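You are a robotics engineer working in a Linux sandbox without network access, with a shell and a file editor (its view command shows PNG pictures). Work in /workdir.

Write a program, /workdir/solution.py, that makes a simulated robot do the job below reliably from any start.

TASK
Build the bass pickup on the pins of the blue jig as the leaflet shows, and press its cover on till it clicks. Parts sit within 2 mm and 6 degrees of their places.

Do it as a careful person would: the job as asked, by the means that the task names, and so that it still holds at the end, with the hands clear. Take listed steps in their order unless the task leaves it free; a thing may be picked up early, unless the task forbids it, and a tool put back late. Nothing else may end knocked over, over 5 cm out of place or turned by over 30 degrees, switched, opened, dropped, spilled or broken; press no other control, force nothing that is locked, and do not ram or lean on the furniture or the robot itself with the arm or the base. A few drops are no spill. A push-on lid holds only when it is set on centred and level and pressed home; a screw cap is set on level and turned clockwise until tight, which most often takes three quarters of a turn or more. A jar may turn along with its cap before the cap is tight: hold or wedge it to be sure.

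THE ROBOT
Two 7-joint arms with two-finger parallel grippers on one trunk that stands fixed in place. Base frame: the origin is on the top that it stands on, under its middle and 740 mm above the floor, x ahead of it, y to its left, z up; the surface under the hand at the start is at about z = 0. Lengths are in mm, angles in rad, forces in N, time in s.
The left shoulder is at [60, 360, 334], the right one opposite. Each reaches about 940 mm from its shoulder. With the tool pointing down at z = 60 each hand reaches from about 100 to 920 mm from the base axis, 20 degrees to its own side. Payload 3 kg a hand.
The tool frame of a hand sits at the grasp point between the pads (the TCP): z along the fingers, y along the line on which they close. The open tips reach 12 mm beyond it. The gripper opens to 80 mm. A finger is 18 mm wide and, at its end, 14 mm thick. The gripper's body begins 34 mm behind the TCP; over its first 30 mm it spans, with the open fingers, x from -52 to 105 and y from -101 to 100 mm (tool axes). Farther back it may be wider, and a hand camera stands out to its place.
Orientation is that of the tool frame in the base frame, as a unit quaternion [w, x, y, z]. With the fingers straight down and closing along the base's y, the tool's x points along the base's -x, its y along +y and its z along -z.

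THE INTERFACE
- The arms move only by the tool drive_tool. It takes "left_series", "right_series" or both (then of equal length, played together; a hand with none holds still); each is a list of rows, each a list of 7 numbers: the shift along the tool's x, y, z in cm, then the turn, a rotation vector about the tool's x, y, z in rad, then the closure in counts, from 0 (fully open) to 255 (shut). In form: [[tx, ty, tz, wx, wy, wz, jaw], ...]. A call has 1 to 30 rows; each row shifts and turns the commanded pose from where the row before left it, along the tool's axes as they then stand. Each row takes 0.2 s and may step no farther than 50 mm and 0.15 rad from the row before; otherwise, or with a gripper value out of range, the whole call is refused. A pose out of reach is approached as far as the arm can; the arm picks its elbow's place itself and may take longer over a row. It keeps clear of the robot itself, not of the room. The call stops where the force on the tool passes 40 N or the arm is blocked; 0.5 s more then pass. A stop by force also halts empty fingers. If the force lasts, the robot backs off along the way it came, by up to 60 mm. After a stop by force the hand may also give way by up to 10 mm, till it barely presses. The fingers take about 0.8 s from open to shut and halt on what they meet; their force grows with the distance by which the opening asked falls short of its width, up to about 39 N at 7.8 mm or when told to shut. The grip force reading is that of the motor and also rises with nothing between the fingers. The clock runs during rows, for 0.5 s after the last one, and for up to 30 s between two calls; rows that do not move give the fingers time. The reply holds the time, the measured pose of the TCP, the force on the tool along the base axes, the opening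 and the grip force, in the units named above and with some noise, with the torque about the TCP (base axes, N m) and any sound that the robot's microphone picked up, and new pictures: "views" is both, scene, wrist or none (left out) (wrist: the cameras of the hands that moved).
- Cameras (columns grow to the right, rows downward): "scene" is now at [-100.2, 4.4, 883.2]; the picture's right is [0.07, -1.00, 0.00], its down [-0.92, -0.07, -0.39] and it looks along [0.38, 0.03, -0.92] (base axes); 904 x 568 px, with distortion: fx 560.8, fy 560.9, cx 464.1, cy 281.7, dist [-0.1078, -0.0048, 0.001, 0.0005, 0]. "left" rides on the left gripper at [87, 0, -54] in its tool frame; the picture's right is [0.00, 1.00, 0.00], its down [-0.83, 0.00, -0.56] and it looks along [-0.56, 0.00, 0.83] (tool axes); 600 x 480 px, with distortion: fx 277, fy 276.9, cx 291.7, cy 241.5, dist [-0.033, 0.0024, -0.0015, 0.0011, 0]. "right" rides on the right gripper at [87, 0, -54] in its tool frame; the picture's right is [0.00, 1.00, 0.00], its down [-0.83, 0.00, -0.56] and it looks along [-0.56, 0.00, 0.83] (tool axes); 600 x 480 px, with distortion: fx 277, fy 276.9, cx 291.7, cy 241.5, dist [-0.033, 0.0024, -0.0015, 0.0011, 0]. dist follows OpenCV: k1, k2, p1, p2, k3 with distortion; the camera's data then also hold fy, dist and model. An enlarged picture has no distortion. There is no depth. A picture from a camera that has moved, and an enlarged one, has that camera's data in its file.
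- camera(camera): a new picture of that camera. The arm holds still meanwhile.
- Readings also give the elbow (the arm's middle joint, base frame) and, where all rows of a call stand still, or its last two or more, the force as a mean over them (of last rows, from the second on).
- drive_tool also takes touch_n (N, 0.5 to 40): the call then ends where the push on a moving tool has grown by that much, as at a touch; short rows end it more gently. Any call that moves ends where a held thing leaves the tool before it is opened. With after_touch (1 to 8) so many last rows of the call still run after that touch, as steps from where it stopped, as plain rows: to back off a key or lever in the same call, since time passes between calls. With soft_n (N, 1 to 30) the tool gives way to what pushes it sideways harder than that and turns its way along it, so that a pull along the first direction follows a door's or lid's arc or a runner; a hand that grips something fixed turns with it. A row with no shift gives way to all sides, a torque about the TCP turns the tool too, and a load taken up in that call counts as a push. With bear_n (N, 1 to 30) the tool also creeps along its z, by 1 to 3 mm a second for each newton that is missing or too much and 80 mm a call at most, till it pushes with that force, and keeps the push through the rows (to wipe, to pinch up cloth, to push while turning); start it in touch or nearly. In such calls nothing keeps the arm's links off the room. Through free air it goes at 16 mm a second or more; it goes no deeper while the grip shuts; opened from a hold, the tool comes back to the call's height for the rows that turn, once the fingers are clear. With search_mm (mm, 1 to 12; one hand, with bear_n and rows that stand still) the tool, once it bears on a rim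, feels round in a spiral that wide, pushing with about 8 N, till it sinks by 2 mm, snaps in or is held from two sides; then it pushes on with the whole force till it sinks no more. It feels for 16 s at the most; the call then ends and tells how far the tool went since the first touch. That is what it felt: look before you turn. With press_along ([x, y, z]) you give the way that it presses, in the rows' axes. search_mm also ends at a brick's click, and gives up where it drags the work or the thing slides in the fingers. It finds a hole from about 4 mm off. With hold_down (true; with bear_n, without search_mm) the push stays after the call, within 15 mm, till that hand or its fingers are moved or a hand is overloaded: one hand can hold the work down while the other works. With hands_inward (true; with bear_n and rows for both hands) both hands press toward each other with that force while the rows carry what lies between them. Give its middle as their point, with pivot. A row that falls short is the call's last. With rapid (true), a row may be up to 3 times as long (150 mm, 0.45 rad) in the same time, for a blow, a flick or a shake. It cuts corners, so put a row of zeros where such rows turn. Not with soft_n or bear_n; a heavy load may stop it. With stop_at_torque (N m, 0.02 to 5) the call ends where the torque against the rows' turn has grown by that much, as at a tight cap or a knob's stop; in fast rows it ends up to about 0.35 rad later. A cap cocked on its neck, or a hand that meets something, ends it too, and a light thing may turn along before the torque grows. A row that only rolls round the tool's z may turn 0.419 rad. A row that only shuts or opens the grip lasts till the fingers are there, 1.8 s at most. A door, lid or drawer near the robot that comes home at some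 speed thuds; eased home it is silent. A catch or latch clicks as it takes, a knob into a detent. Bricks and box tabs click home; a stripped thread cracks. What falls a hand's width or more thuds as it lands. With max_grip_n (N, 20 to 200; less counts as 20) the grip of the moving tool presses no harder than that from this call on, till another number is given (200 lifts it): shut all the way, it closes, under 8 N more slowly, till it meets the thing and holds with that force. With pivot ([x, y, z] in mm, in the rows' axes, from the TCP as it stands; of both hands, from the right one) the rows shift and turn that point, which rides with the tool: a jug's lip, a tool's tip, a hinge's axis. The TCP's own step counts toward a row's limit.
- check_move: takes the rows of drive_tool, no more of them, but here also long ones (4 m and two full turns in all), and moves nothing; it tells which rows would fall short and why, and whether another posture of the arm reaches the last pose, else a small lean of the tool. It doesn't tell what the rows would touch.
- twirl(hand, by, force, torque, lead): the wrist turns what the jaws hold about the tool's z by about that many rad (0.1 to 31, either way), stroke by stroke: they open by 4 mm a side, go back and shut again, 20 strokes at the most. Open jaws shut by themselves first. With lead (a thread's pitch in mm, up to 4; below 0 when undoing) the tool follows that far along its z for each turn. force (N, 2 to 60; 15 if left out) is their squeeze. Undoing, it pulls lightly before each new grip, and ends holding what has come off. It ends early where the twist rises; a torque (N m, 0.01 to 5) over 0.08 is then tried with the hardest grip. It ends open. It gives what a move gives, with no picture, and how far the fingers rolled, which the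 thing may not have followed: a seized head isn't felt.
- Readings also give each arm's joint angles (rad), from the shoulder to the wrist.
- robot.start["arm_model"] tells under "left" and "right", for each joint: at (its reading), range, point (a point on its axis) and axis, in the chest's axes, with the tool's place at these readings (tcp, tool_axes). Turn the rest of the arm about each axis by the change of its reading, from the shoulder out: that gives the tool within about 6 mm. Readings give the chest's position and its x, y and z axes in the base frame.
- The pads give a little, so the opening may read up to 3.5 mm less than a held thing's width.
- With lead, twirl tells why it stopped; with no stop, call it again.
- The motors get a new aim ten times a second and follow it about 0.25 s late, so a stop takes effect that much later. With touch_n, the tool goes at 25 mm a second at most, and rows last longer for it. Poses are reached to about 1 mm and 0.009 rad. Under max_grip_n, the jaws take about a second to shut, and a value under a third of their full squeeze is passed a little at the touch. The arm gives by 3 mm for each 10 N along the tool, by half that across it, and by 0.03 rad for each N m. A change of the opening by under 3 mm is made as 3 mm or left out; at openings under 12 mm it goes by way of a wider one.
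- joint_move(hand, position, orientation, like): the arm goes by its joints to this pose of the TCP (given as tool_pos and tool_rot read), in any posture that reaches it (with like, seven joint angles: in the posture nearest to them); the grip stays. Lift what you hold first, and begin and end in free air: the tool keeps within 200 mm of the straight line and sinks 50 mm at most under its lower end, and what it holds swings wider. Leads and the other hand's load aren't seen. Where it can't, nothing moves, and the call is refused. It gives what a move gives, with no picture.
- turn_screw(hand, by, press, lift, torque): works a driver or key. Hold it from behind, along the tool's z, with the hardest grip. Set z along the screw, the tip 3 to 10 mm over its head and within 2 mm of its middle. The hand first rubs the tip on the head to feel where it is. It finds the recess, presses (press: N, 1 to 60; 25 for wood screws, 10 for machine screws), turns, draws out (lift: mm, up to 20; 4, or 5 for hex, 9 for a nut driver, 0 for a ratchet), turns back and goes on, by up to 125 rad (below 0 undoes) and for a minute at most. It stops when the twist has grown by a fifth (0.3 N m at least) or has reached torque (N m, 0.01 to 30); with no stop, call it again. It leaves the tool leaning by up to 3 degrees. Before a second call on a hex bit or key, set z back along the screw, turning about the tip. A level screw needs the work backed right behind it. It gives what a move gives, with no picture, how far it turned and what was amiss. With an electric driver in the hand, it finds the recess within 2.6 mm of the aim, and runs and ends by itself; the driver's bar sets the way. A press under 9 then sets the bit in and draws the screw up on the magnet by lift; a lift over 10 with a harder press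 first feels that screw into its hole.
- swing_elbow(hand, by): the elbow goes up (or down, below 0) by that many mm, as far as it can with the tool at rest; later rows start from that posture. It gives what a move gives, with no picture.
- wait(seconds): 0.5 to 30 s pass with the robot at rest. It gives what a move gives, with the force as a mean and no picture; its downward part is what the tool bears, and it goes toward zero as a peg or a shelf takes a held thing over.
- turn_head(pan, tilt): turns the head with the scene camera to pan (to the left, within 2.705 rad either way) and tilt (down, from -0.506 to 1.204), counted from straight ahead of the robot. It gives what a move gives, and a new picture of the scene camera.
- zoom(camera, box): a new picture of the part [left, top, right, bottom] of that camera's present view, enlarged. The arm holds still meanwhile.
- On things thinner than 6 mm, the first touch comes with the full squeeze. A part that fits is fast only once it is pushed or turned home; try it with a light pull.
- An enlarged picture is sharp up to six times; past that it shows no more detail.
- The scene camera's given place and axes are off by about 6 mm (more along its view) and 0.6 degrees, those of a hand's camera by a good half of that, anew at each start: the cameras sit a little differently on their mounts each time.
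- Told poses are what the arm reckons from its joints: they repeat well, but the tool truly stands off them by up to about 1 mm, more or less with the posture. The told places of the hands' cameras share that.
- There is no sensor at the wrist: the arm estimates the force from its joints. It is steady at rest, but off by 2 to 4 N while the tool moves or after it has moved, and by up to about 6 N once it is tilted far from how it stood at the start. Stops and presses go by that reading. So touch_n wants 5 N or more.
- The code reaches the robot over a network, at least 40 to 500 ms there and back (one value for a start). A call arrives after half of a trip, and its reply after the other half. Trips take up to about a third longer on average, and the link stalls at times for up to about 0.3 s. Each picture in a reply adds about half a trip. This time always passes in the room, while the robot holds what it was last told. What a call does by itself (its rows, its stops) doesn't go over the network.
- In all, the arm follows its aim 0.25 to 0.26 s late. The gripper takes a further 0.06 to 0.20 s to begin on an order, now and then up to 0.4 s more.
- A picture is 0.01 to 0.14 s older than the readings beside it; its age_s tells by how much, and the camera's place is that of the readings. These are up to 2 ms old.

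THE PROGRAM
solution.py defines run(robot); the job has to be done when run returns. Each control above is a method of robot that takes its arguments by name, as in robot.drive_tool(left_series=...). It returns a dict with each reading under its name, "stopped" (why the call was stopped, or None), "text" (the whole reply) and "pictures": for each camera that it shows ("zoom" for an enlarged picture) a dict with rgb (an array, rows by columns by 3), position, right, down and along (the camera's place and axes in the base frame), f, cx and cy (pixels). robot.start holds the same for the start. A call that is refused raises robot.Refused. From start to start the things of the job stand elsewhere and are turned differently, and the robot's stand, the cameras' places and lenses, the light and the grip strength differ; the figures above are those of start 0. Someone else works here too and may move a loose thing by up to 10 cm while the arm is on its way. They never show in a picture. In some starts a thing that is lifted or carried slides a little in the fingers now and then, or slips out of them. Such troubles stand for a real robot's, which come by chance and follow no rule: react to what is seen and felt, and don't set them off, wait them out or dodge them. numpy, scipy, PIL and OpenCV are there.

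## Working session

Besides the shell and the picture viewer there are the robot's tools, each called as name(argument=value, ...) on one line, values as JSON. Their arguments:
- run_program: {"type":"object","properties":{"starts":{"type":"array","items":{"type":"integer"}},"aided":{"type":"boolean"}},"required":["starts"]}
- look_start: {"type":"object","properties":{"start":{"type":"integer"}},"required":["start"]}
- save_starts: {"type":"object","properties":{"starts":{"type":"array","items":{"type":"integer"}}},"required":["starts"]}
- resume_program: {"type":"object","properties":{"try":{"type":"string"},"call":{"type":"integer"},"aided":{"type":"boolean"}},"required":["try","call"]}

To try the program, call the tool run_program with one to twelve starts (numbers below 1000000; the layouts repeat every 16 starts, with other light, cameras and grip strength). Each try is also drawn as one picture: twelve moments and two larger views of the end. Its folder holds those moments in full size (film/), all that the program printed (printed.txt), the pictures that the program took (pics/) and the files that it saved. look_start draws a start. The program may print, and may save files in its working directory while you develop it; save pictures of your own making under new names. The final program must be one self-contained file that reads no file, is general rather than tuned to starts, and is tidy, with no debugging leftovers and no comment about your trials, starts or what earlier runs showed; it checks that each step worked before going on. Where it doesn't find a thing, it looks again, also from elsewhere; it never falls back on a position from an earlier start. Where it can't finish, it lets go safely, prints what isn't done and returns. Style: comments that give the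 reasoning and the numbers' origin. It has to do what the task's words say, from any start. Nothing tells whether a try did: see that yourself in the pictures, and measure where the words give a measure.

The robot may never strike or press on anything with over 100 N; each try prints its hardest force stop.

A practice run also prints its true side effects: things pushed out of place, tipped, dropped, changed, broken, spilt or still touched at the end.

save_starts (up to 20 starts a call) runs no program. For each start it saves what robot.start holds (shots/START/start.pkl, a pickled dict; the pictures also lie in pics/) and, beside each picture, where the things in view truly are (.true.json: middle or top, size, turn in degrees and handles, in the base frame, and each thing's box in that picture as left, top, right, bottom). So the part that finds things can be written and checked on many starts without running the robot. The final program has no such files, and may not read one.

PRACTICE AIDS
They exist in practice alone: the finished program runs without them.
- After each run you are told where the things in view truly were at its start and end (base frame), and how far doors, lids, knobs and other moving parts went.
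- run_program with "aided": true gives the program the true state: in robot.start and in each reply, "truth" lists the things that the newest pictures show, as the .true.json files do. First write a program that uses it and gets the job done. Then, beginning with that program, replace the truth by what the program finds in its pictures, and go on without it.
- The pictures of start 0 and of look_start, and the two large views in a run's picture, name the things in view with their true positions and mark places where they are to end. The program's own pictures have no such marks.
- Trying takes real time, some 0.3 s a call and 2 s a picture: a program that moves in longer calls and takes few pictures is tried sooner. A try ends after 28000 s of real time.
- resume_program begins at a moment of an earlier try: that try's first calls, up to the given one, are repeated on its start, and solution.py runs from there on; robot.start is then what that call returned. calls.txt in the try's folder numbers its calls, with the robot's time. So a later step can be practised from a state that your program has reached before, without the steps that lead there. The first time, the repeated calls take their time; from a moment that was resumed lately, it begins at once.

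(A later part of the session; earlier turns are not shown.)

run_program(starts=[0,1,4,6,7,8,9,10,11,12,13,15], aided=true)

```text
start 0: the program ran to its end; ended at 547 s after 424 calls; force stops 0; side effects: none; picture: runs/023_start0/film.png
truly, at the start (base frame, mm): brass baseplate middle [264.0, 72.0, 7.0], turned 60.0 degrees; ceramic bar magnet middle [493.0, -178.0, 4.0], turned -86.0 degrees; maple spacer middle [318.0, -162.0, 4.0], turned -101.0 degrees; wound coil middle [197.0, -49.0, 7.0], turned 169.0 degrees; maple spacer middle [438.0, -168.0, 4.0], turned -89.0 degrees; wound coil middle [317.0, 224.0, 7.0], turned -108.0 degrees; steel pole piece middle [236.0, -90.0, 12.0], turned 108.0 degrees; steel pole piece middle [416.0, -55.0, 12.0], turned 31.0 degrees; steel pole piece middle [78.0, -246.0, 12.0], turned -119.0 degrees; steel pole piece middle [432.0, -101.0, 12.0], turned -77.0 degrees; steel pole piece middle [103.0, -172.0, 12.0], turned 13.0 degrees; steel pole piece middle [354.0, -158.0, 12.0], turned -111.0 degrees; steel pole piece middle [294.0, -34.0, 12.0], turned 142.0 degrees; steel pole piece middle [427.0, -274.0, 12.0], turned -46.0 degrees; cream pickup cover middle [430.0, 185.0, 12.0], turned -66.0 degrees; bass pickup leaflet middle [623.0, -24.0, 133.0], turned -88.0 degrees
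truly, at the end (base frame, mm): brass baseplate middle [341.0, -7.0, 27.0], turned 90.0 degrees; ceramic bar magnet middle [341.0, -7.0, 26.0], turned -90.0 degrees; wound coil middle [353.0, -7.0, 37.0], turned 91.0 degrees; maple spacer middle [320.0, -7.0, 26.0], turned -90.0 degrees; wound coil middle [328.0, -7.0, 37.0], turned -90.0 degrees; steel pole piece middle [353.0, 21.0, 37.0], turned 110.0 degrees; steel pole piece middle [353.0, -17.0, 37.0], turned -36.0 degrees; steel pole piece middle [78.0, -246.0, 12.0], turned -119.0 degrees; steel pole piece middle [353.0, 3.0, 37.0], turned -140.0 degrees; steel pole piece middle [328.0, -17.0, 37.0], turned -9.0 degrees; steel pole piece middle [328.0, -36.0, 37.0], turned -43.0 degrees; steel pole piece middle [353.0, -35.0, 37.0], turned -133.0 degrees; steel pole piece middle [328.0, 3.0, 37.0], turned -69.0 degrees; cream pickup cover middle [430.0, 185.0, 12.0], turned -66.0 degrees; ukulele neck leaflet middle [627.0, 448.0, 133.0], turned -90.0 degrees
[297] fitting the pole: the robot finds no way there
[307] fitting the pole: the robot finds no way there
[317] fitting the pole: the robot finds no way there
[327] fitting the pole: the robot finds no way there
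[337] fitting the pole: the robot finds no way there
[347] fitting the pole: the robot finds no way there
[357] fitting the pole: the robot finds no way there
[367] fitting the pole: the robot finds no way there
[367] not done: fitting the pole, and the steps after it

start 1: the program ran to its end; ended at 510 s after 348 calls; force stops 0; side effects: none; picture: runs/023_start1/film.png
truly, at the start (base frame, mm): brass baseplate middle [223.0, 66.0, 7.0], turned -1.0 degrees; ceramic bar magnet middle [445.0, 38.0, 4.0], turned -166.0 degrees; maple spacer middle [510.0, -105.0, 4.0], turned -88.0 degrees; wound coil middle [143.0, -90.0, 7.0], turned 159.0 degrees; maple spacer middle [397.0, -213.0, 4.0], turned -80.0 degrees; wound coil middle [328.0, 192.0, 7.0], turned -107.0 degrees; steel pole piece middle [330.0, -245.0, 12.0], turned 11.0 degrees; steel pole piece middle [297.0, -336.0, 12.0], turned -115.0 degrees; steel pole piece middle [342.0, -160.0, 12.0], turned -123.0 degrees; steel pole piece middle [500.0, -282.0, 12.0], turned 53.0 degrees; steel pole piece middle [214.0, -51.0, 12.0], turned 23.0 degrees; steel pole piece middle [227.0, -90.0, 12.0], turned -49.0 degrees; steel pole piece middle [407.0, -65.0, 12.0], turned -150.0 degrees; steel pole piece middle [227.0, -302.0, 12.0], turned -37.0 degrees; cream pickup cover middle [462.0, 162.0, 12.0], turned -84.0 degrees; bass pickup leaflet middle [633.0, -38.0, 133.0], turned -89.0 degrees
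truly, at the end (base frame, mm): brass baseplate middle [340.0, -8.0, 27.0], turned -90.0 degrees; ceramic bar magnet middle [341.0, -8.0, 26.0], turned -90.0 degrees; maple spacer middle [319.0, -8.0, 26.0], turned -90.0 degrees; wound coil middle [352.0, -8.0, 37.0], turned -89.0 degrees; wound coil middle [328.0, -9.0, 37.0], turned -90.0 degrees; steel pole piece middle [352.0, 21.0, 37.0], turned 79.0 degrees; steel pole piece middle [353.0, -36.0, 37.0], turned -137.0 degrees; steel pole piece middle [329.0, 20.0, 37.0], turned -56.0 degrees; steel pole piece middle [353.0, 2.0, 37.0], turned 107.0 degrees; steel pole piece middle [328.0, -19.0, 37.0], turned -45.0 degrees; steel pole piece middle [329.0, 0.0, 37.0], turned 41.0 degrees; steel pole piece middle [328.0, -37.0, 37.0], turned -80.0 degrees; steel pole piece middle [353.0, -17.0, 37.0], turned 10.0 degrees; cream pickup cover middle [340.0, -8.0, 34.0], turned -90.0 degrees; ukulele neck leaflet middle [627.0, 448.0, 133.0], turned -90.0 degrees
[345] the pickup is built and its cover has clicked

start 4: the program ran to its end; ended at 816 s after 526 calls; force stops 0; side effects: none; picture: runs/023_start4/film.png
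truly, at the start (base frame, mm): brass baseplate middle [268.0, 78.0, 7.0], turned 151.0 degrees; ceramic bar magnet middle [490.0, -251.0, 4.0], turned -88.0 degrees; maple spacer middle [372.0, -252.0, 4.0], turned -61.0 degrees; wound coil middle [461.0, 147.0, 7.0], turned -80.0 degrees; maple spacer middle [430.0, -277.0, 4.0], turned -109.0 degrees; wound coil middle [425.0, -76.0, 7.0], turned 4.0 degrees; steel pole piece middle [127.0, -199.0, 12.0], turned 144.0 degrees; steel pole piece middle [312.0, -275.0, 12.0], turned 159.0 degrees; steel pole piece middle [403.0, -162.0, 12.0], turned -95.0 degrees; steel pole piece middle [319.0, -305.0, 12.0], turned 46.0 degrees; steel pole piece middle [409.0, -15.0, 12.0], turned 102.0 degrees; steel pole piece middle [429.0, -197.0, 12.0], turned -124.0 degrees; cream pickup cover middle [257.0, -136.0, 12.0], turned -108.0 degrees; bass pickup leaflet middle [633.0, -153.0, 133.0], turned -89.0 degrees; ukulele neck leaflet middle [627.0, 348.0, 133.0], turned -90.0 degrees; pole block middle [252.0, -293.0, 7.0], turned -90.0 degrees
truly, at the end (base frame, mm): brass baseplate middle [191.0, -65.0, 7.0], turned 0.0 degrees; wound coil middle [190.0, -52.0, 17.0], turned 0.0 degrees; wound coil middle [190.0, -77.0, 17.0], turned 1.0 degrees; steel pole piece middle [219.0, -53.0, 17.0], turned 165.0 degrees; steel pole piece middle [219.0, -76.0, 17.0], turned -74.0 degrees; cream pickup cover middle [191.0, -65.0, 14.0], turned 0.0 degrees; ukulele neck leaflet middle [627.0, 348.0, 133.0], turned -90.0 degrees; bass pickup leaflet middle [633.0, -153.0, 133.0], turned -89.0 degrees
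[374] fitting the cover: the cover does not sit at its place
[394] fitting the cover: the baseplate does not show on the jig
[416] fitting the cover: the baseplate does not show on the jig
[441] fitting the cover: the baseplate does not show on the jig
[467] fitting the cover: the baseplate does not show on the jig
[493] fitting the cover: the baseplate does not show on the jig
[519] fitting the cover: the baseplate does not show on the jig
[519] not done: fitting the cover, and the steps after it

start 6: the program ran to its end; ended at 992 s after 630 calls; force stops 0; side effects: none; picture: runs/023_start6/film.png
truly, at the start (base frame, mm): brass baseplate middle [384.0, -269.0, 7.0], turned 97.0 degrees; ceramic bar magnet middle [159.0, -475.0, 4.0], turned 180.0 degrees; maple spacer middle [338.0, -562.0, 4.0], turned -81.0 degrees; wound coil middle [246.0, -198.0, 7.0], turned 74.0 degrees; maple spacer middle [405.0, -602.0, 4.0], turned -120.0 degrees; wound coil middle [460.0, -435.0, 7.0], turned -6.0 degrees; steel pole piece middle [217.0, -733.0, 12.0], turned 131.0 degrees; steel pole piece middle [462.0, -392.0, 12.0], turned -20.0 degrees; steel pole piece middle [491.0, -522.0, 12.0], turned -156.0 degrees; steel pole piece middle [216.0, -697.0, 12.0], turned 124.0 degrees; steel pole piece middle [149.0, -413.0, 12.0], turned -144.0 degrees; steel pole piece middle [539.0, -664.0, 12.0], turned 141.0 degrees; steel pole piece middle [282.0, -398.0, 12.0], turned -158.0 degrees; steel pole piece middle [239.0, -434.0, 12.0], turned -170.0 degrees; cream pickup cover middle [476.0, -203.0, 12.0], turned -91.0 degrees; ukulele neck leaflet middle [627.0, 48.0, 133.0], turned -90.0 degrees
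truly, at the end (base frame, mm): brass baseplate middle [340.0, -407.0, 27.0], turned 90.0 degrees; wound coil middle [329.0, -406.0, 37.0], turned 89.0 degrees; maple spacer middle [319.0, -406.0, 26.0], turned 90.0 degrees; wound coil middle [353.0, -407.0, 37.0], turned 90.0 degrees; steel pole piece middle [329.0, -397.0, 37.0], turned -72.0 degrees; steel pole piece middle [329.0, -416.0, 37.0], turned 118.0 degrees; steel pole piece middle [353.0, -416.0, 37.0], turned -43.0 degrees; steel pole piece middle [329.0, -435.0, 37.0], turned -79.0 degrees; steel pole piece middle [353.0, -435.0, 37.0], turned -60.0 degrees; steel pole piece middle [352.0, -378.0, 37.0], turned -70.0 degrees; steel pole piece middle [353.0, -397.0, 37.0], turned -79.0 degrees; cream pickup cover middle [476.0, -203.0, 12.0], turned -91.0 degrees; bass pickup leaflet middle [625.0, -403.0, 133.0], turned -88.0 degrees; polish spray middle [575.0, 428.0, 51.0], turned -90.0 degrees; wax tin middle [490.0, 343.0, 20.0], turned -90.0 degrees; lemon oil middle [575.0, 338.0, 38.0], turned -90.0 degrees
[258] fitting the pole: the robot finds no way there
[331] fitting the pole: the robot finds no way there
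[458] fitting the pole: the robot finds no way there
[470] fitting the pole: the robot finds no way there
[482] fitting the pole: the robot finds no way there
[495] fitting the pole: the robot finds no way there
[507] fitting the pole: the robot finds no way there
[520] fitting the pole: the robot finds no way there
[532] fitting the pole: the robot finds no way there
[545] fitting the pole: the robot finds no way there
[545] not done: fitting the pole, and the steps after it

start 7: the program ran to its end; ended at 810 s after 532 calls; force stops 1, the hardest at 40 N; side effects: none; picture: runs/023_start7/film.png
truly, at the start (base frame, mm): brass baseplate middle [226.0, 120.0, 7.0], turned -137.0 degrees; ceramic bar magnet middle [481.0, -236.0, 4.0], turned 98.0 degrees; maple spacer middle [382.0, -170.0, 4.0], turned -61.0 degrees; wound coil middle [175.0, -67.0, 7.0], turned -133.0 degrees; maple spacer middle [488.0, -123.0, 4.0], turned -100.0 degrees; wound coil middle [430.0, 19.0, 7.0], turned 92.0 degrees; steel pole piece middle [315.0, 118.0, 12.0], turned -143.0 degrees; steel pole piece middle [138.0, -141.0, 12.0], turned -144.0 degrees; steel pole piece middle [332.0, -158.0, 12.0], turned -34.0 degrees; steel pole piece middle [254.0, -78.0, 12.0], turned 150.0 degrees; steel pole piece middle [403.0, -71.0, 12.0], turned 140.0 degrees; steel pole piece middle [176.0, -143.0, 12.0], turned 9.0 degrees; steel pole piece middle [265.0, -20.0, 12.0], turned 163.0 degrees; steel pole piece middle [229.0, -314.0, 12.0], turned -13.0 degrees; cream pickup cover middle [371.0, 223.0, 12.0], turned 51.0 degrees; ukulele neck leaflet middle [627.0, 448.0, 133.0], turned -90.0 degrees
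truly, at the end (base frame, mm): brass baseplate middle [268.0, 151.0, 7.0], turned 90.0 degrees; wound coil middle [280.0, 152.0, 17.0], turned 89.0 degrees; wound coil middle [256.0, 152.0, 17.0], turned -90.0 degrees; steel pole piece middle [280.0, 143.0, 17.0], turned 45.0 degrees; steel pole piece middle [280.0, 181.0, 17.0], turned 144.0 degrees; steel pole piece middle [256.0, 181.0, 17.0], turned -106.0 degrees; steel pole piece middle [280.0, 162.0, 17.0], turned 135.0 degrees; steel pole piece middle [256.0, 162.0, 17.0], turned -78.0 degrees; cream pickup cover middle [268.0, 151.0, 14.0], turned -90.0 degrees; ukulele neck leaflet middle [627.0, 448.0, 133.0], turned -90.0 degrees
[341] fitting the cover: the cover does not sit at its place
[360] fitting the cover: the baseplate does not show on the jig
[385] fitting the cover: the baseplate does not show on the jig
[415] fitting the cover: the baseplate does not show on the jig
[442] fitting the cover: the baseplate does not show on the jig
[447] fitting the cover: the robot finds no way there
[475] fitting the cover: the baseplate does not show on the jig
[503] fitting the cover: the baseplate does not show on the jig
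[503] not done: fitting the cover, and the steps after it

start 8: the program ran to its end; ended at 686 s after 399 calls; force stops 0; side effects: none; picture: runs/023_start8/film.png
truly, at the start (base frame, mm): brass baseplate middle [218.0, 100.0, 7.0], turned -136.0 degrees; ceramic bar magnet middle [98.0, -159.0, 4.0], turned 92.0 degrees; maple spacer middle [458.0, -158.0, 4.0], turned -73.0 degrees; wound coil middle [329.0, 85.0, 7.0], turned -81.0 degrees; maple spacer middle [459.0, -272.0, 4.0], turned -75.0 degrees; wound coil middle [398.0, 33.0, 7.0], turned -98.0 degrees; steel pole piece middle [275.0, -118.0, 12.0], turned -78.0 degrees; steel pole piece middle [123.0, -105.0, 5.0], turned 115.0 degrees; steel pole piece middle [343.0, -232.0, 12.0], turned 35.0 degrees; steel pole piece middle [222.0, -121.0, 12.0], turned 49.0 degrees; steel pole piece middle [408.0, -173.0, 12.0], turned 4.0 degrees; steel pole piece middle [339.0, -346.0, 12.0], turned -91.0 degrees; steel pole piece middle [294.0, -157.0, 12.0], turned 107.0 degrees; steel pole piece middle [185.0, -152.0, 12.0], turned -165.0 degrees; cream pickup cover middle [474.0, 37.0, 12.0], turned -96.0 degrees; ukulele neck leaflet middle [627.0, 348.0, 133.0], turned -90.0 degrees
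truly, at the end (base frame, mm): brass baseplate middle [340.0, -108.0, 27.0], turned 90.0 degrees; maple spacer middle [319.0, -107.0, 26.0], turned -90.0 degrees; wound coil middle [352.0, -108.0, 37.0], turned -90.0 degrees; wound coil middle [327.0, -108.0, 37.0], turned -90.0 degrees; steel pole piece middle [328.0, -136.0, 37.0], turned 13.0 degrees; steel pole piece middle [352.0, -99.0, 37.0], turned 74.0 degrees; steel pole piece middle [328.0, -79.0, 37.0], turned 103.0 degrees; steel pole piece middle [327.0, -98.0, 37.0], turned 139.0 degrees; steel pole piece middle [328.0, -117.0, 37.0], turned 94.0 degrees; steel pole piece middle [352.0, -80.0, 37.0], turned -20.0 degrees; steel pole piece middle [352.0, -118.0, 37.0], turned 11.0 degrees; steel pole piece middle [352.0, -137.0, 37.0], turned -75.0 degrees; cream pickup cover middle [340.0, -108.0, 34.0], turned -90.0 degrees; ukulele neck leaflet middle [627.0, 348.0, 133.0], turned -90.0 degrees
[44] fitting the baseplate: the baseplate does not sit at its place
[94] fitting the spacer: the spacer is not where it was seen
[396] the pickup is built and its cover has clicked

start 9: the program ran to its end; ended at 500 s after 352 calls; force stops 0; side effects: none; picture: runs/023_start9/film.png
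truly, at the start (base frame, mm): brass baseplate middle [208.0, 207.0, 7.0], turned -9.0 degrees; ceramic bar magnet middle [307.0, -307.0, 4.0], turned -164.0 degrees; maple spacer middle [494.0, -172.0, 4.0], turned -73.0 degrees; wound coil middle [461.0, 79.0, 7.0], turned -15.0 degrees; maple spacer middle [419.0, -166.0, 4.0], turned -75.0 degrees; wound coil middle [230.0, -50.0, 7.0], turned -172.0 degrees; steel pole piece middle [218.0, -3.0, 12.0], turned 173.0 degrees; steel pole piece middle [202.0, -320.0, 12.0], turned 141.0 degrees; steel pole piece middle [392.0, -42.0, 12.0], turned 71.0 degrees; steel pole piece middle [412.0, 27.0, 12.0], turned -105.0 degrees; steel pole piece middle [357.0, -126.0, 12.0], turned -20.0 degrees; steel pole piece middle [389.0, 22.0, 12.0], turned 128.0 degrees; steel pole piece middle [44.0, -142.0, 12.0], turned -11.0 degrees; steel pole piece middle [365.0, -262.0, 12.0], turned -23.0 degrees; cream pickup cover middle [384.0, 216.0, 12.0], turned 139.0 degrees; bass pickup leaflet middle [633.0, -50.0, 133.0], turned -92.0 degrees
truly, at the end (base frame, mm): brass baseplate middle [340.0, -7.0, 27.0], turned -90.0 degrees; wound coil middle [328.0, -7.0, 37.0], turned 91.0 degrees; wound coil middle [352.0, -7.0, 37.0], turned -90.0 degrees; steel pole piece middle [328.0, 21.0, 37.0], turned -103.0 degrees; steel pole piece middle [328.0, -35.0, 37.0], turned 140.0 degrees; steel pole piece middle [352.0, -17.0, 37.0], turned -19.0 degrees; steel pole piece middle [352.0, 3.0, 37.0], turned 165.0 degrees; steel pole piece middle [352.0, 22.0, 37.0], turned 78.0 degrees; steel pole piece middle [353.0, -36.0, 37.0], turned 40.0 degrees; steel pole piece middle [328.0, -17.0, 37.0], turned -49.0 degrees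; steel pole piece middle [328.0, 2.0, 37.0], turned 46.0 degrees; cream pickup cover middle [340.0, -7.0, 34.0], turned 91.0 degrees; ukulele neck leaflet middle [627.0, 448.0, 133.0], turned -90.0 degrees
[349] the pickup is built and its cover has clicked

start 10: the program ran to its end; ended at 596 s after 342 calls; force stops 0; side effects: none; picture: runs/023_start10/film.png
truly, at the start (base frame, mm): brass baseplate middle [209.0, 121.0, 7.0], turned 69.0 degrees; ceramic bar magnet middle [245.0, -390.0, 4.0], turned -74.0 degrees; maple spacer middle [481.0, -177.0, 4.0], turned -71.0 degrees; wound coil middle [342.0, 181.0, 7.0], turned -83.0 degrees; maple spacer middle [409.0, -223.0, 4.0], turned -83.0 degrees; wound coil middle [443.0, 115.0, 7.0], turned 6.0 degrees; steel pole piece middle [273.0, 6.0, 12.0], turned 135.0 degrees; steel pole piece middle [187.0, -40.0, 12.0], turned -98.0 degrees; steel pole piece middle [470.0, -348.0, 12.0], turned -169.0 degrees; steel pole piece middle [311.0, -264.0, 12.0], turned -111.0 degrees; steel pole piece middle [149.0, -258.0, 12.0], turned 121.0 degrees; steel pole piece middle [310.0, -208.0, 12.0], turned 178.0 degrees; cream pickup cover middle [435.0, -74.0, 12.0], turned -6.0 degrees; bass pickup leaflet middle [633.0, -6.0, 133.0], turned -92.0 degrees; ukulele neck leaflet middle [627.0, 448.0, 133.0], turned -90.0 degrees; pole block middle [252.0, -192.0, 7.0], turned -90.0 degrees
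truly, at the end (base frame, mm): brass baseplate middle [340.0, -8.0, 27.0], turned 90.0 degrees; maple spacer middle [360.0, -8.0, 26.0], turned -90.0 degrees; wound coil middle [327.0, -8.0, 37.0], turned -89.0 degrees; wound coil middle [351.0, -8.0, 37.0], turned 91.0 degrees; steel pole piece middle [351.0, -37.0, 37.0], turned 45.0 degrees; steel pole piece middle [351.0, 1.0, 37.0], turned -121.0 degrees; steel pole piece middle [327.0, 20.0, 37.0], turned -76.0 degrees; steel pole piece middle [327.0, -17.0, 37.0], turned -159.0 degrees; steel pole piece middle [351.0, -18.0, 37.0], turned 12.0 degrees; steel pole piece middle [328.0, -37.0, 37.0], turned 42.0 degrees; steel pole piece middle [327.0, 1.0, 37.0], turned 66.0 degrees; steel pole piece middle [351.0, 20.0, 37.0], turned -111.0 degrees; cream pickup cover middle [340.0, -8.0, 34.0], turned 90.0 degrees; ukulele neck leaflet middle [627.0, 448.0, 133.0], turned -90.0 degrees
[339] the pickup is built and its cover has clicked

start 11: the program ran to its end; ended at 520 s after 354 calls; force stops 0; side effects: none; picture: runs/023_start11/film.png
truly, at the start (base frame, mm): brass baseplate middle [177.0, 94.0, 7.0], turned -20.0 degrees; ceramic bar magnet middle [71.0, -124.0, 4.0], turned -174.0 degrees; maple spacer middle [351.0, -139.0, 4.0], turned -90.0 degrees; wound coil middle [287.0, 255.0, 7.0], turned -109.0 degrees; maple spacer middle [325.0, -130.0, 4.0], turned -90.0 degrees; wound coil middle [358.0, 238.0, 7.0], turned -88.0 degrees; steel pole piece middle [264.0, -207.0, 12.0], turned 80.0 degrees; steel pole piece middle [227.0, -51.0, 12.0], turned -91.0 degrees; steel pole piece middle [298.0, -153.0, 12.0], turned 160.0 degrees; steel pole piece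 middle [324.0, -34.0, 12.0], turned 116.0 degrees; steel pole piece middle [374.0, 125.0, 12.0], turned 48.0 degrees; steel pole piece middle [391.0, -202.0, 12.0], turned -19.0 degrees; steel pole piece middle [170.0, -12.0, 12.0], turned -86.0 degrees; steel pole piece middle [192.0, 20.0, 12.0], turned 162.0 degrees; cream pickup cover middle [403.0, -12.0, 12.0], turned 94.0 degrees; bass pickup leaflet middle [575.0, 56.0, 133.0], turned -89.0 degrees
truly, at the end (base frame, mm): brass baseplate middle [290.0, 43.0, 27.0], turned -90.0 degrees; wound coil middle [278.0, 43.0, 37.0], turned 90.0 degrees; wound coil middle [303.0, 43.0, 37.0], turned -90.0 degrees; steel pole piece middle [278.0, 33.0, 37.0], turned 125.0 degrees; steel pole piece middle [303.0, 71.0, 37.0], turned -70.0 degrees; steel pole piece middle [277.0, 52.0, 37.0], turned -107.0 degrees; steel pole piece middle [302.0, 14.0, 37.0], turned 115.0 degrees; steel pole piece middle [303.0, 33.0, 37.0], turned 115.0 degrees; steel pole piece middle [277.0, 14.0, 37.0], turned 19.0 degrees; steel pole piece middle [277.0, 72.0, 37.0], turned -130.0 degrees; steel pole piece middle [303.0, 52.0, 37.0], turned -108.0 degrees; cream pickup cover middle [290.0, 43.0, 34.0], turned 90.0 degrees; ukulele neck leaflet middle [577.0, 498.0, 133.0], turned -90.0 degrees
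[351] the pickup is built and its cover has clicked

start 12: the program ran to its end; ended at 829 s after 435 calls; force stops 0; side effects: none; picture: runs/023_start12/film.png
truly, at the start (base frame, mm): brass baseplate middle [221.0, -189.0, 7.0], turned 3.0 degrees; ceramic bar magnet middle [402.0, -206.0, 4.0], turned 84.0 degrees; maple spacer middle [347.0, -447.0, 4.0], turned -72.0 degrees; wound coil middle [318.0, -79.0, 7.0], turned -75.0 degrees; maple spacer middle [416.0, -462.0, 4.0], turned -101.0 degrees; wound coil middle [255.0, -278.0, 7.0], turned 43.0 degrees; steel pole piece middle [455.0, -326.0, 12.0], turned 6.0 degrees; steel pole piece middle [386.0, -394.0, 12.0], turned 114.0 degrees; steel pole piece middle [223.0, -353.0, 12.0], turned -45.0 degrees; steel pole piece middle [426.0, -169.0, 5.0], turned -96.0 degrees; steel pole piece middle [334.0, -515.0, 12.0], turned -111.0 degrees; cream pickup cover middle [423.0, -69.0, 12.0], turned 132.0 degrees; ukulele neck leaflet middle [627.0, 148.0, 133.0], turned -90.0 degrees; bass pickup leaflet middle [633.0, -360.0, 133.0], turned -89.0 degrees; pole block middle [252.0, -492.0, 7.0], turned -90.0 degrees
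truly, at the end (base frame, mm): brass baseplate middle [340.0, -308.0, 27.0], turned 90.0 degrees; ceramic bar magnet middle [340.0, -308.0, 26.0], turned 91.0 degrees; wound coil middle [328.0, -308.0, 37.0], turned -89.0 degrees; maple spacer middle [320.0, -308.0, 26.0], turned -90.0 degrees; wound coil middle [353.0, -308.0, 37.0], turned 91.0 degrees; steel pole piece middle [328.0, -298.0, 37.0], turned 166.0 degrees; steel pole piece middle [353.0, -318.0, 37.0], turned 28.0 degrees; steel pole piece middle [354.0, -336.0, 37.0], turned 72.0 degrees; steel pole piece middle [353.0, -299.0, 37.0], turned 20.0 degrees; steel pole piece middle [328.0, -280.0, 37.0], turned -161.0 degrees; steel pole piece middle [353.0, -279.0, 37.0], turned -109.0 degrees; steel pole piece middle [329.0, -318.0, 37.0], turned 136.0 degrees; steel pole piece middle [328.0, -336.0, 37.0], turned -175.0 degrees; cream pickup cover middle [340.0, -308.0, 34.0], turned -90.0 degrees; bass pickup leaflet middle [633.0, -360.0, 133.0], turned -89.0 degrees; wax tin middle [490.0, 443.0, 20.0], turned -90.0 degrees
[85] fitting the spacer: the spacer is not where it was seen
[431] the pickup is built and its cover has clicked

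start 13: the program ran to its end; ended at 24 s after 29 calls; force stops 0; side effects: none; picture: runs/023_start13/film.png
truly, at the start (base frame, mm): brass baseplate middle [342.0, 125.0, 7.0], turned 0.0 degrees; ceramic bar magnet middle [55.0, -94.0, 4.0], turned -76.0 degrees; maple spacer middle [359.0, -296.0, 4.0], turned -79.0 degrees; wound coil middle [416.0, -12.0, 7.0], turned -112.0 degrees; maple spacer middle [320.0, -304.0, 4.0], turned -98.0 degrees; wound coil middle [415.0, -149.0, 7.0], turned -44.0 degrees; steel pole piece middle [133.0, -99.0, 12.0], turned -128.0 degrees; steel pole piece middle [40.0, -114.0, 5.0], turned 105.0 degrees; steel pole piece middle [206.0, -139.0, 12.0], turned 5.0 degrees; steel pole piece middle [194.0, -66.0, 12.0], turned -159.0 degrees; steel pole piece middle [239.0, -173.0, 12.0], turned 0.0 degrees; steel pole piece middle [294.0, -339.0, 5.0], turned 86.0 degrees; steel pole piece middle [348.0, -129.0, 12.0], turned -96.0 degrees; steel pole piece middle [254.0, -275.0, 12.0], turned -113.0 degrees; cream pickup cover middle [176.0, 82.0, 12.0], turned -165.0 degrees; ukulele neck leaflet middle [577.0, 348.0, 133.0], turned -90.0 degrees
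truly, at the end (base frame, mm): brass baseplate middle [342.0, 125.0, 7.0], turned 0.0 degrees; ceramic bar magnet middle [55.0, -94.0, 4.0], turned -76.0 degrees; maple spacer middle [359.0, -296.0, 4.0], turned -79.0 degrees; wound coil middle [416.0, -12.0, 7.0], turned -112.0 degrees; maple spacer middle [320.0, -304.0, 4.0], turned -98.0 degrees; wound coil middle [415.0, -149.0, 7.0], turned -44.0 degrees; steel pole piece middle [133.0, -99.0, 12.0], turned -128.0 degrees; steel pole piece middle [40.0, -114.0, 5.0], turned 105.0 degrees; steel pole piece middle [206.0, -139.0, 12.0], turned 5.0 degrees; steel pole piece middle [194.0, -66.0, 12.0], turned -159.0 degrees; steel pole piece middle [239.0, -173.0, 12.0], turned 0.0 degrees; steel pole piece middle [294.0, -339.0, 5.0], turned 86.0 degrees; steel pole piece middle [348.0, -129.0, 12.0], turned -96.0 degrees; steel pole piece middle [254.0, -275.0, 12.0], turned -113.0 degrees; cream pickup cover middle [176.0, 82.0, 12.0], turned -165.0 degrees; ukulele neck leaflet middle [577.0, 348.0, 133.0], turned -90.0 degrees
[8] setting up the left arm: the left camera does not make out its fingers
[11] setting up the left arm: the left camera does not make out its fingers
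[14] setting up the left arm: the left camera does not make out its fingers
[17] setting up the left arm: the left camera does not make out its fingers
[20] setting up the left arm: the left camera does not make out its fingers
[23] setting up the left arm: the left camera does not make out its fingers
[26] setting up the left arm: the left camera does not make out its fingers
[29] setting up the left arm: the left camera does not make out its fingers
[29] not done: setting up the left arm, and the steps after it

start 15: the program ran to its end; ended at 475 s after 327 calls; force stops 0; side effects: none; picture: runs/023_start15/film.png
truly, at the start (base frame, mm): brass baseplate middle [221.0, 49.0, 7.0], turned -5.0 degrees; ceramic bar magnet middle [134.0, -96.0, 4.0], turned 127.0 degrees; maple spacer middle [387.0, -182.0, 4.0], turned -83.0 degrees; wound coil middle [334.0, 229.0, 7.0], turned -73.0 degrees; maple spacer middle [473.0, -43.0, 4.0], turned -86.0 degrees; wound coil middle [439.0, 100.0, 7.0], turned -84.0 degrees; steel pole piece middle [399.0, 30.0, 12.0], turned 75.0 degrees; steel pole piece middle [268.0, 144.0, 12.0], turned -13.0 degrees; steel pole piece middle [333.0, -260.0, 12.0], turned 140.0 degrees; steel pole piece middle [131.0, 16.0, 12.0], turned 8.0 degrees; steel pole piece middle [267.0, -298.0, 12.0], turned -154.0 degrees; steel pole piece middle [224.0, -248.0, 12.0], turned 15.0 degrees; steel pole piece middle [389.0, -2.0, 12.0], turned -164.0 degrees; steel pole piece middle [350.0, -116.0, 12.0], turned 105.0 degrees; cream pickup cover middle [448.0, 259.0, 12.0], turned -7.0 degrees; ukulele neck leaflet middle [627.0, 498.0, 133.0], turned -90.0 degrees
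truly, at the end (base frame, mm): brass baseplate middle [340.0, 42.0, 27.0], turned -90.0 degrees; wound coil middle [328.0, 42.0, 37.0], turned -90.0 degrees; wound coil middle [352.0, 42.0, 37.0], turned -90.0 degrees; steel pole piece middle [352.0, 14.0, 37.0], turned 166.0 degrees; steel pole piece middle [352.0, 52.0, 37.0], turned -103.0 degrees; steel pole piece middle [328.0, 32.0, 37.0], turned 164.0 degrees; steel pole piece middle [328.0, 13.0, 37.0], turned -60.0 degrees; steel pole piece middle [328.0, 70.0, 37.0], turned -84.0 degrees; steel pole piece middle [327.0, 52.0, 37.0], turned 105.0 degrees; steel pole piece middle [352.0, 33.0, 37.0], turned 106.0 degrees; steel pole piece middle [351.0, 71.0, 37.0], turned -165.0 degrees; cream pickup cover middle [340.0, 42.0, 34.0], turned -90.0 degrees; ukulele neck leaflet middle [627.0, 498.0, 133.0], turned -90.0 degrees
[324] the pickup is built and its cover has clicked
```

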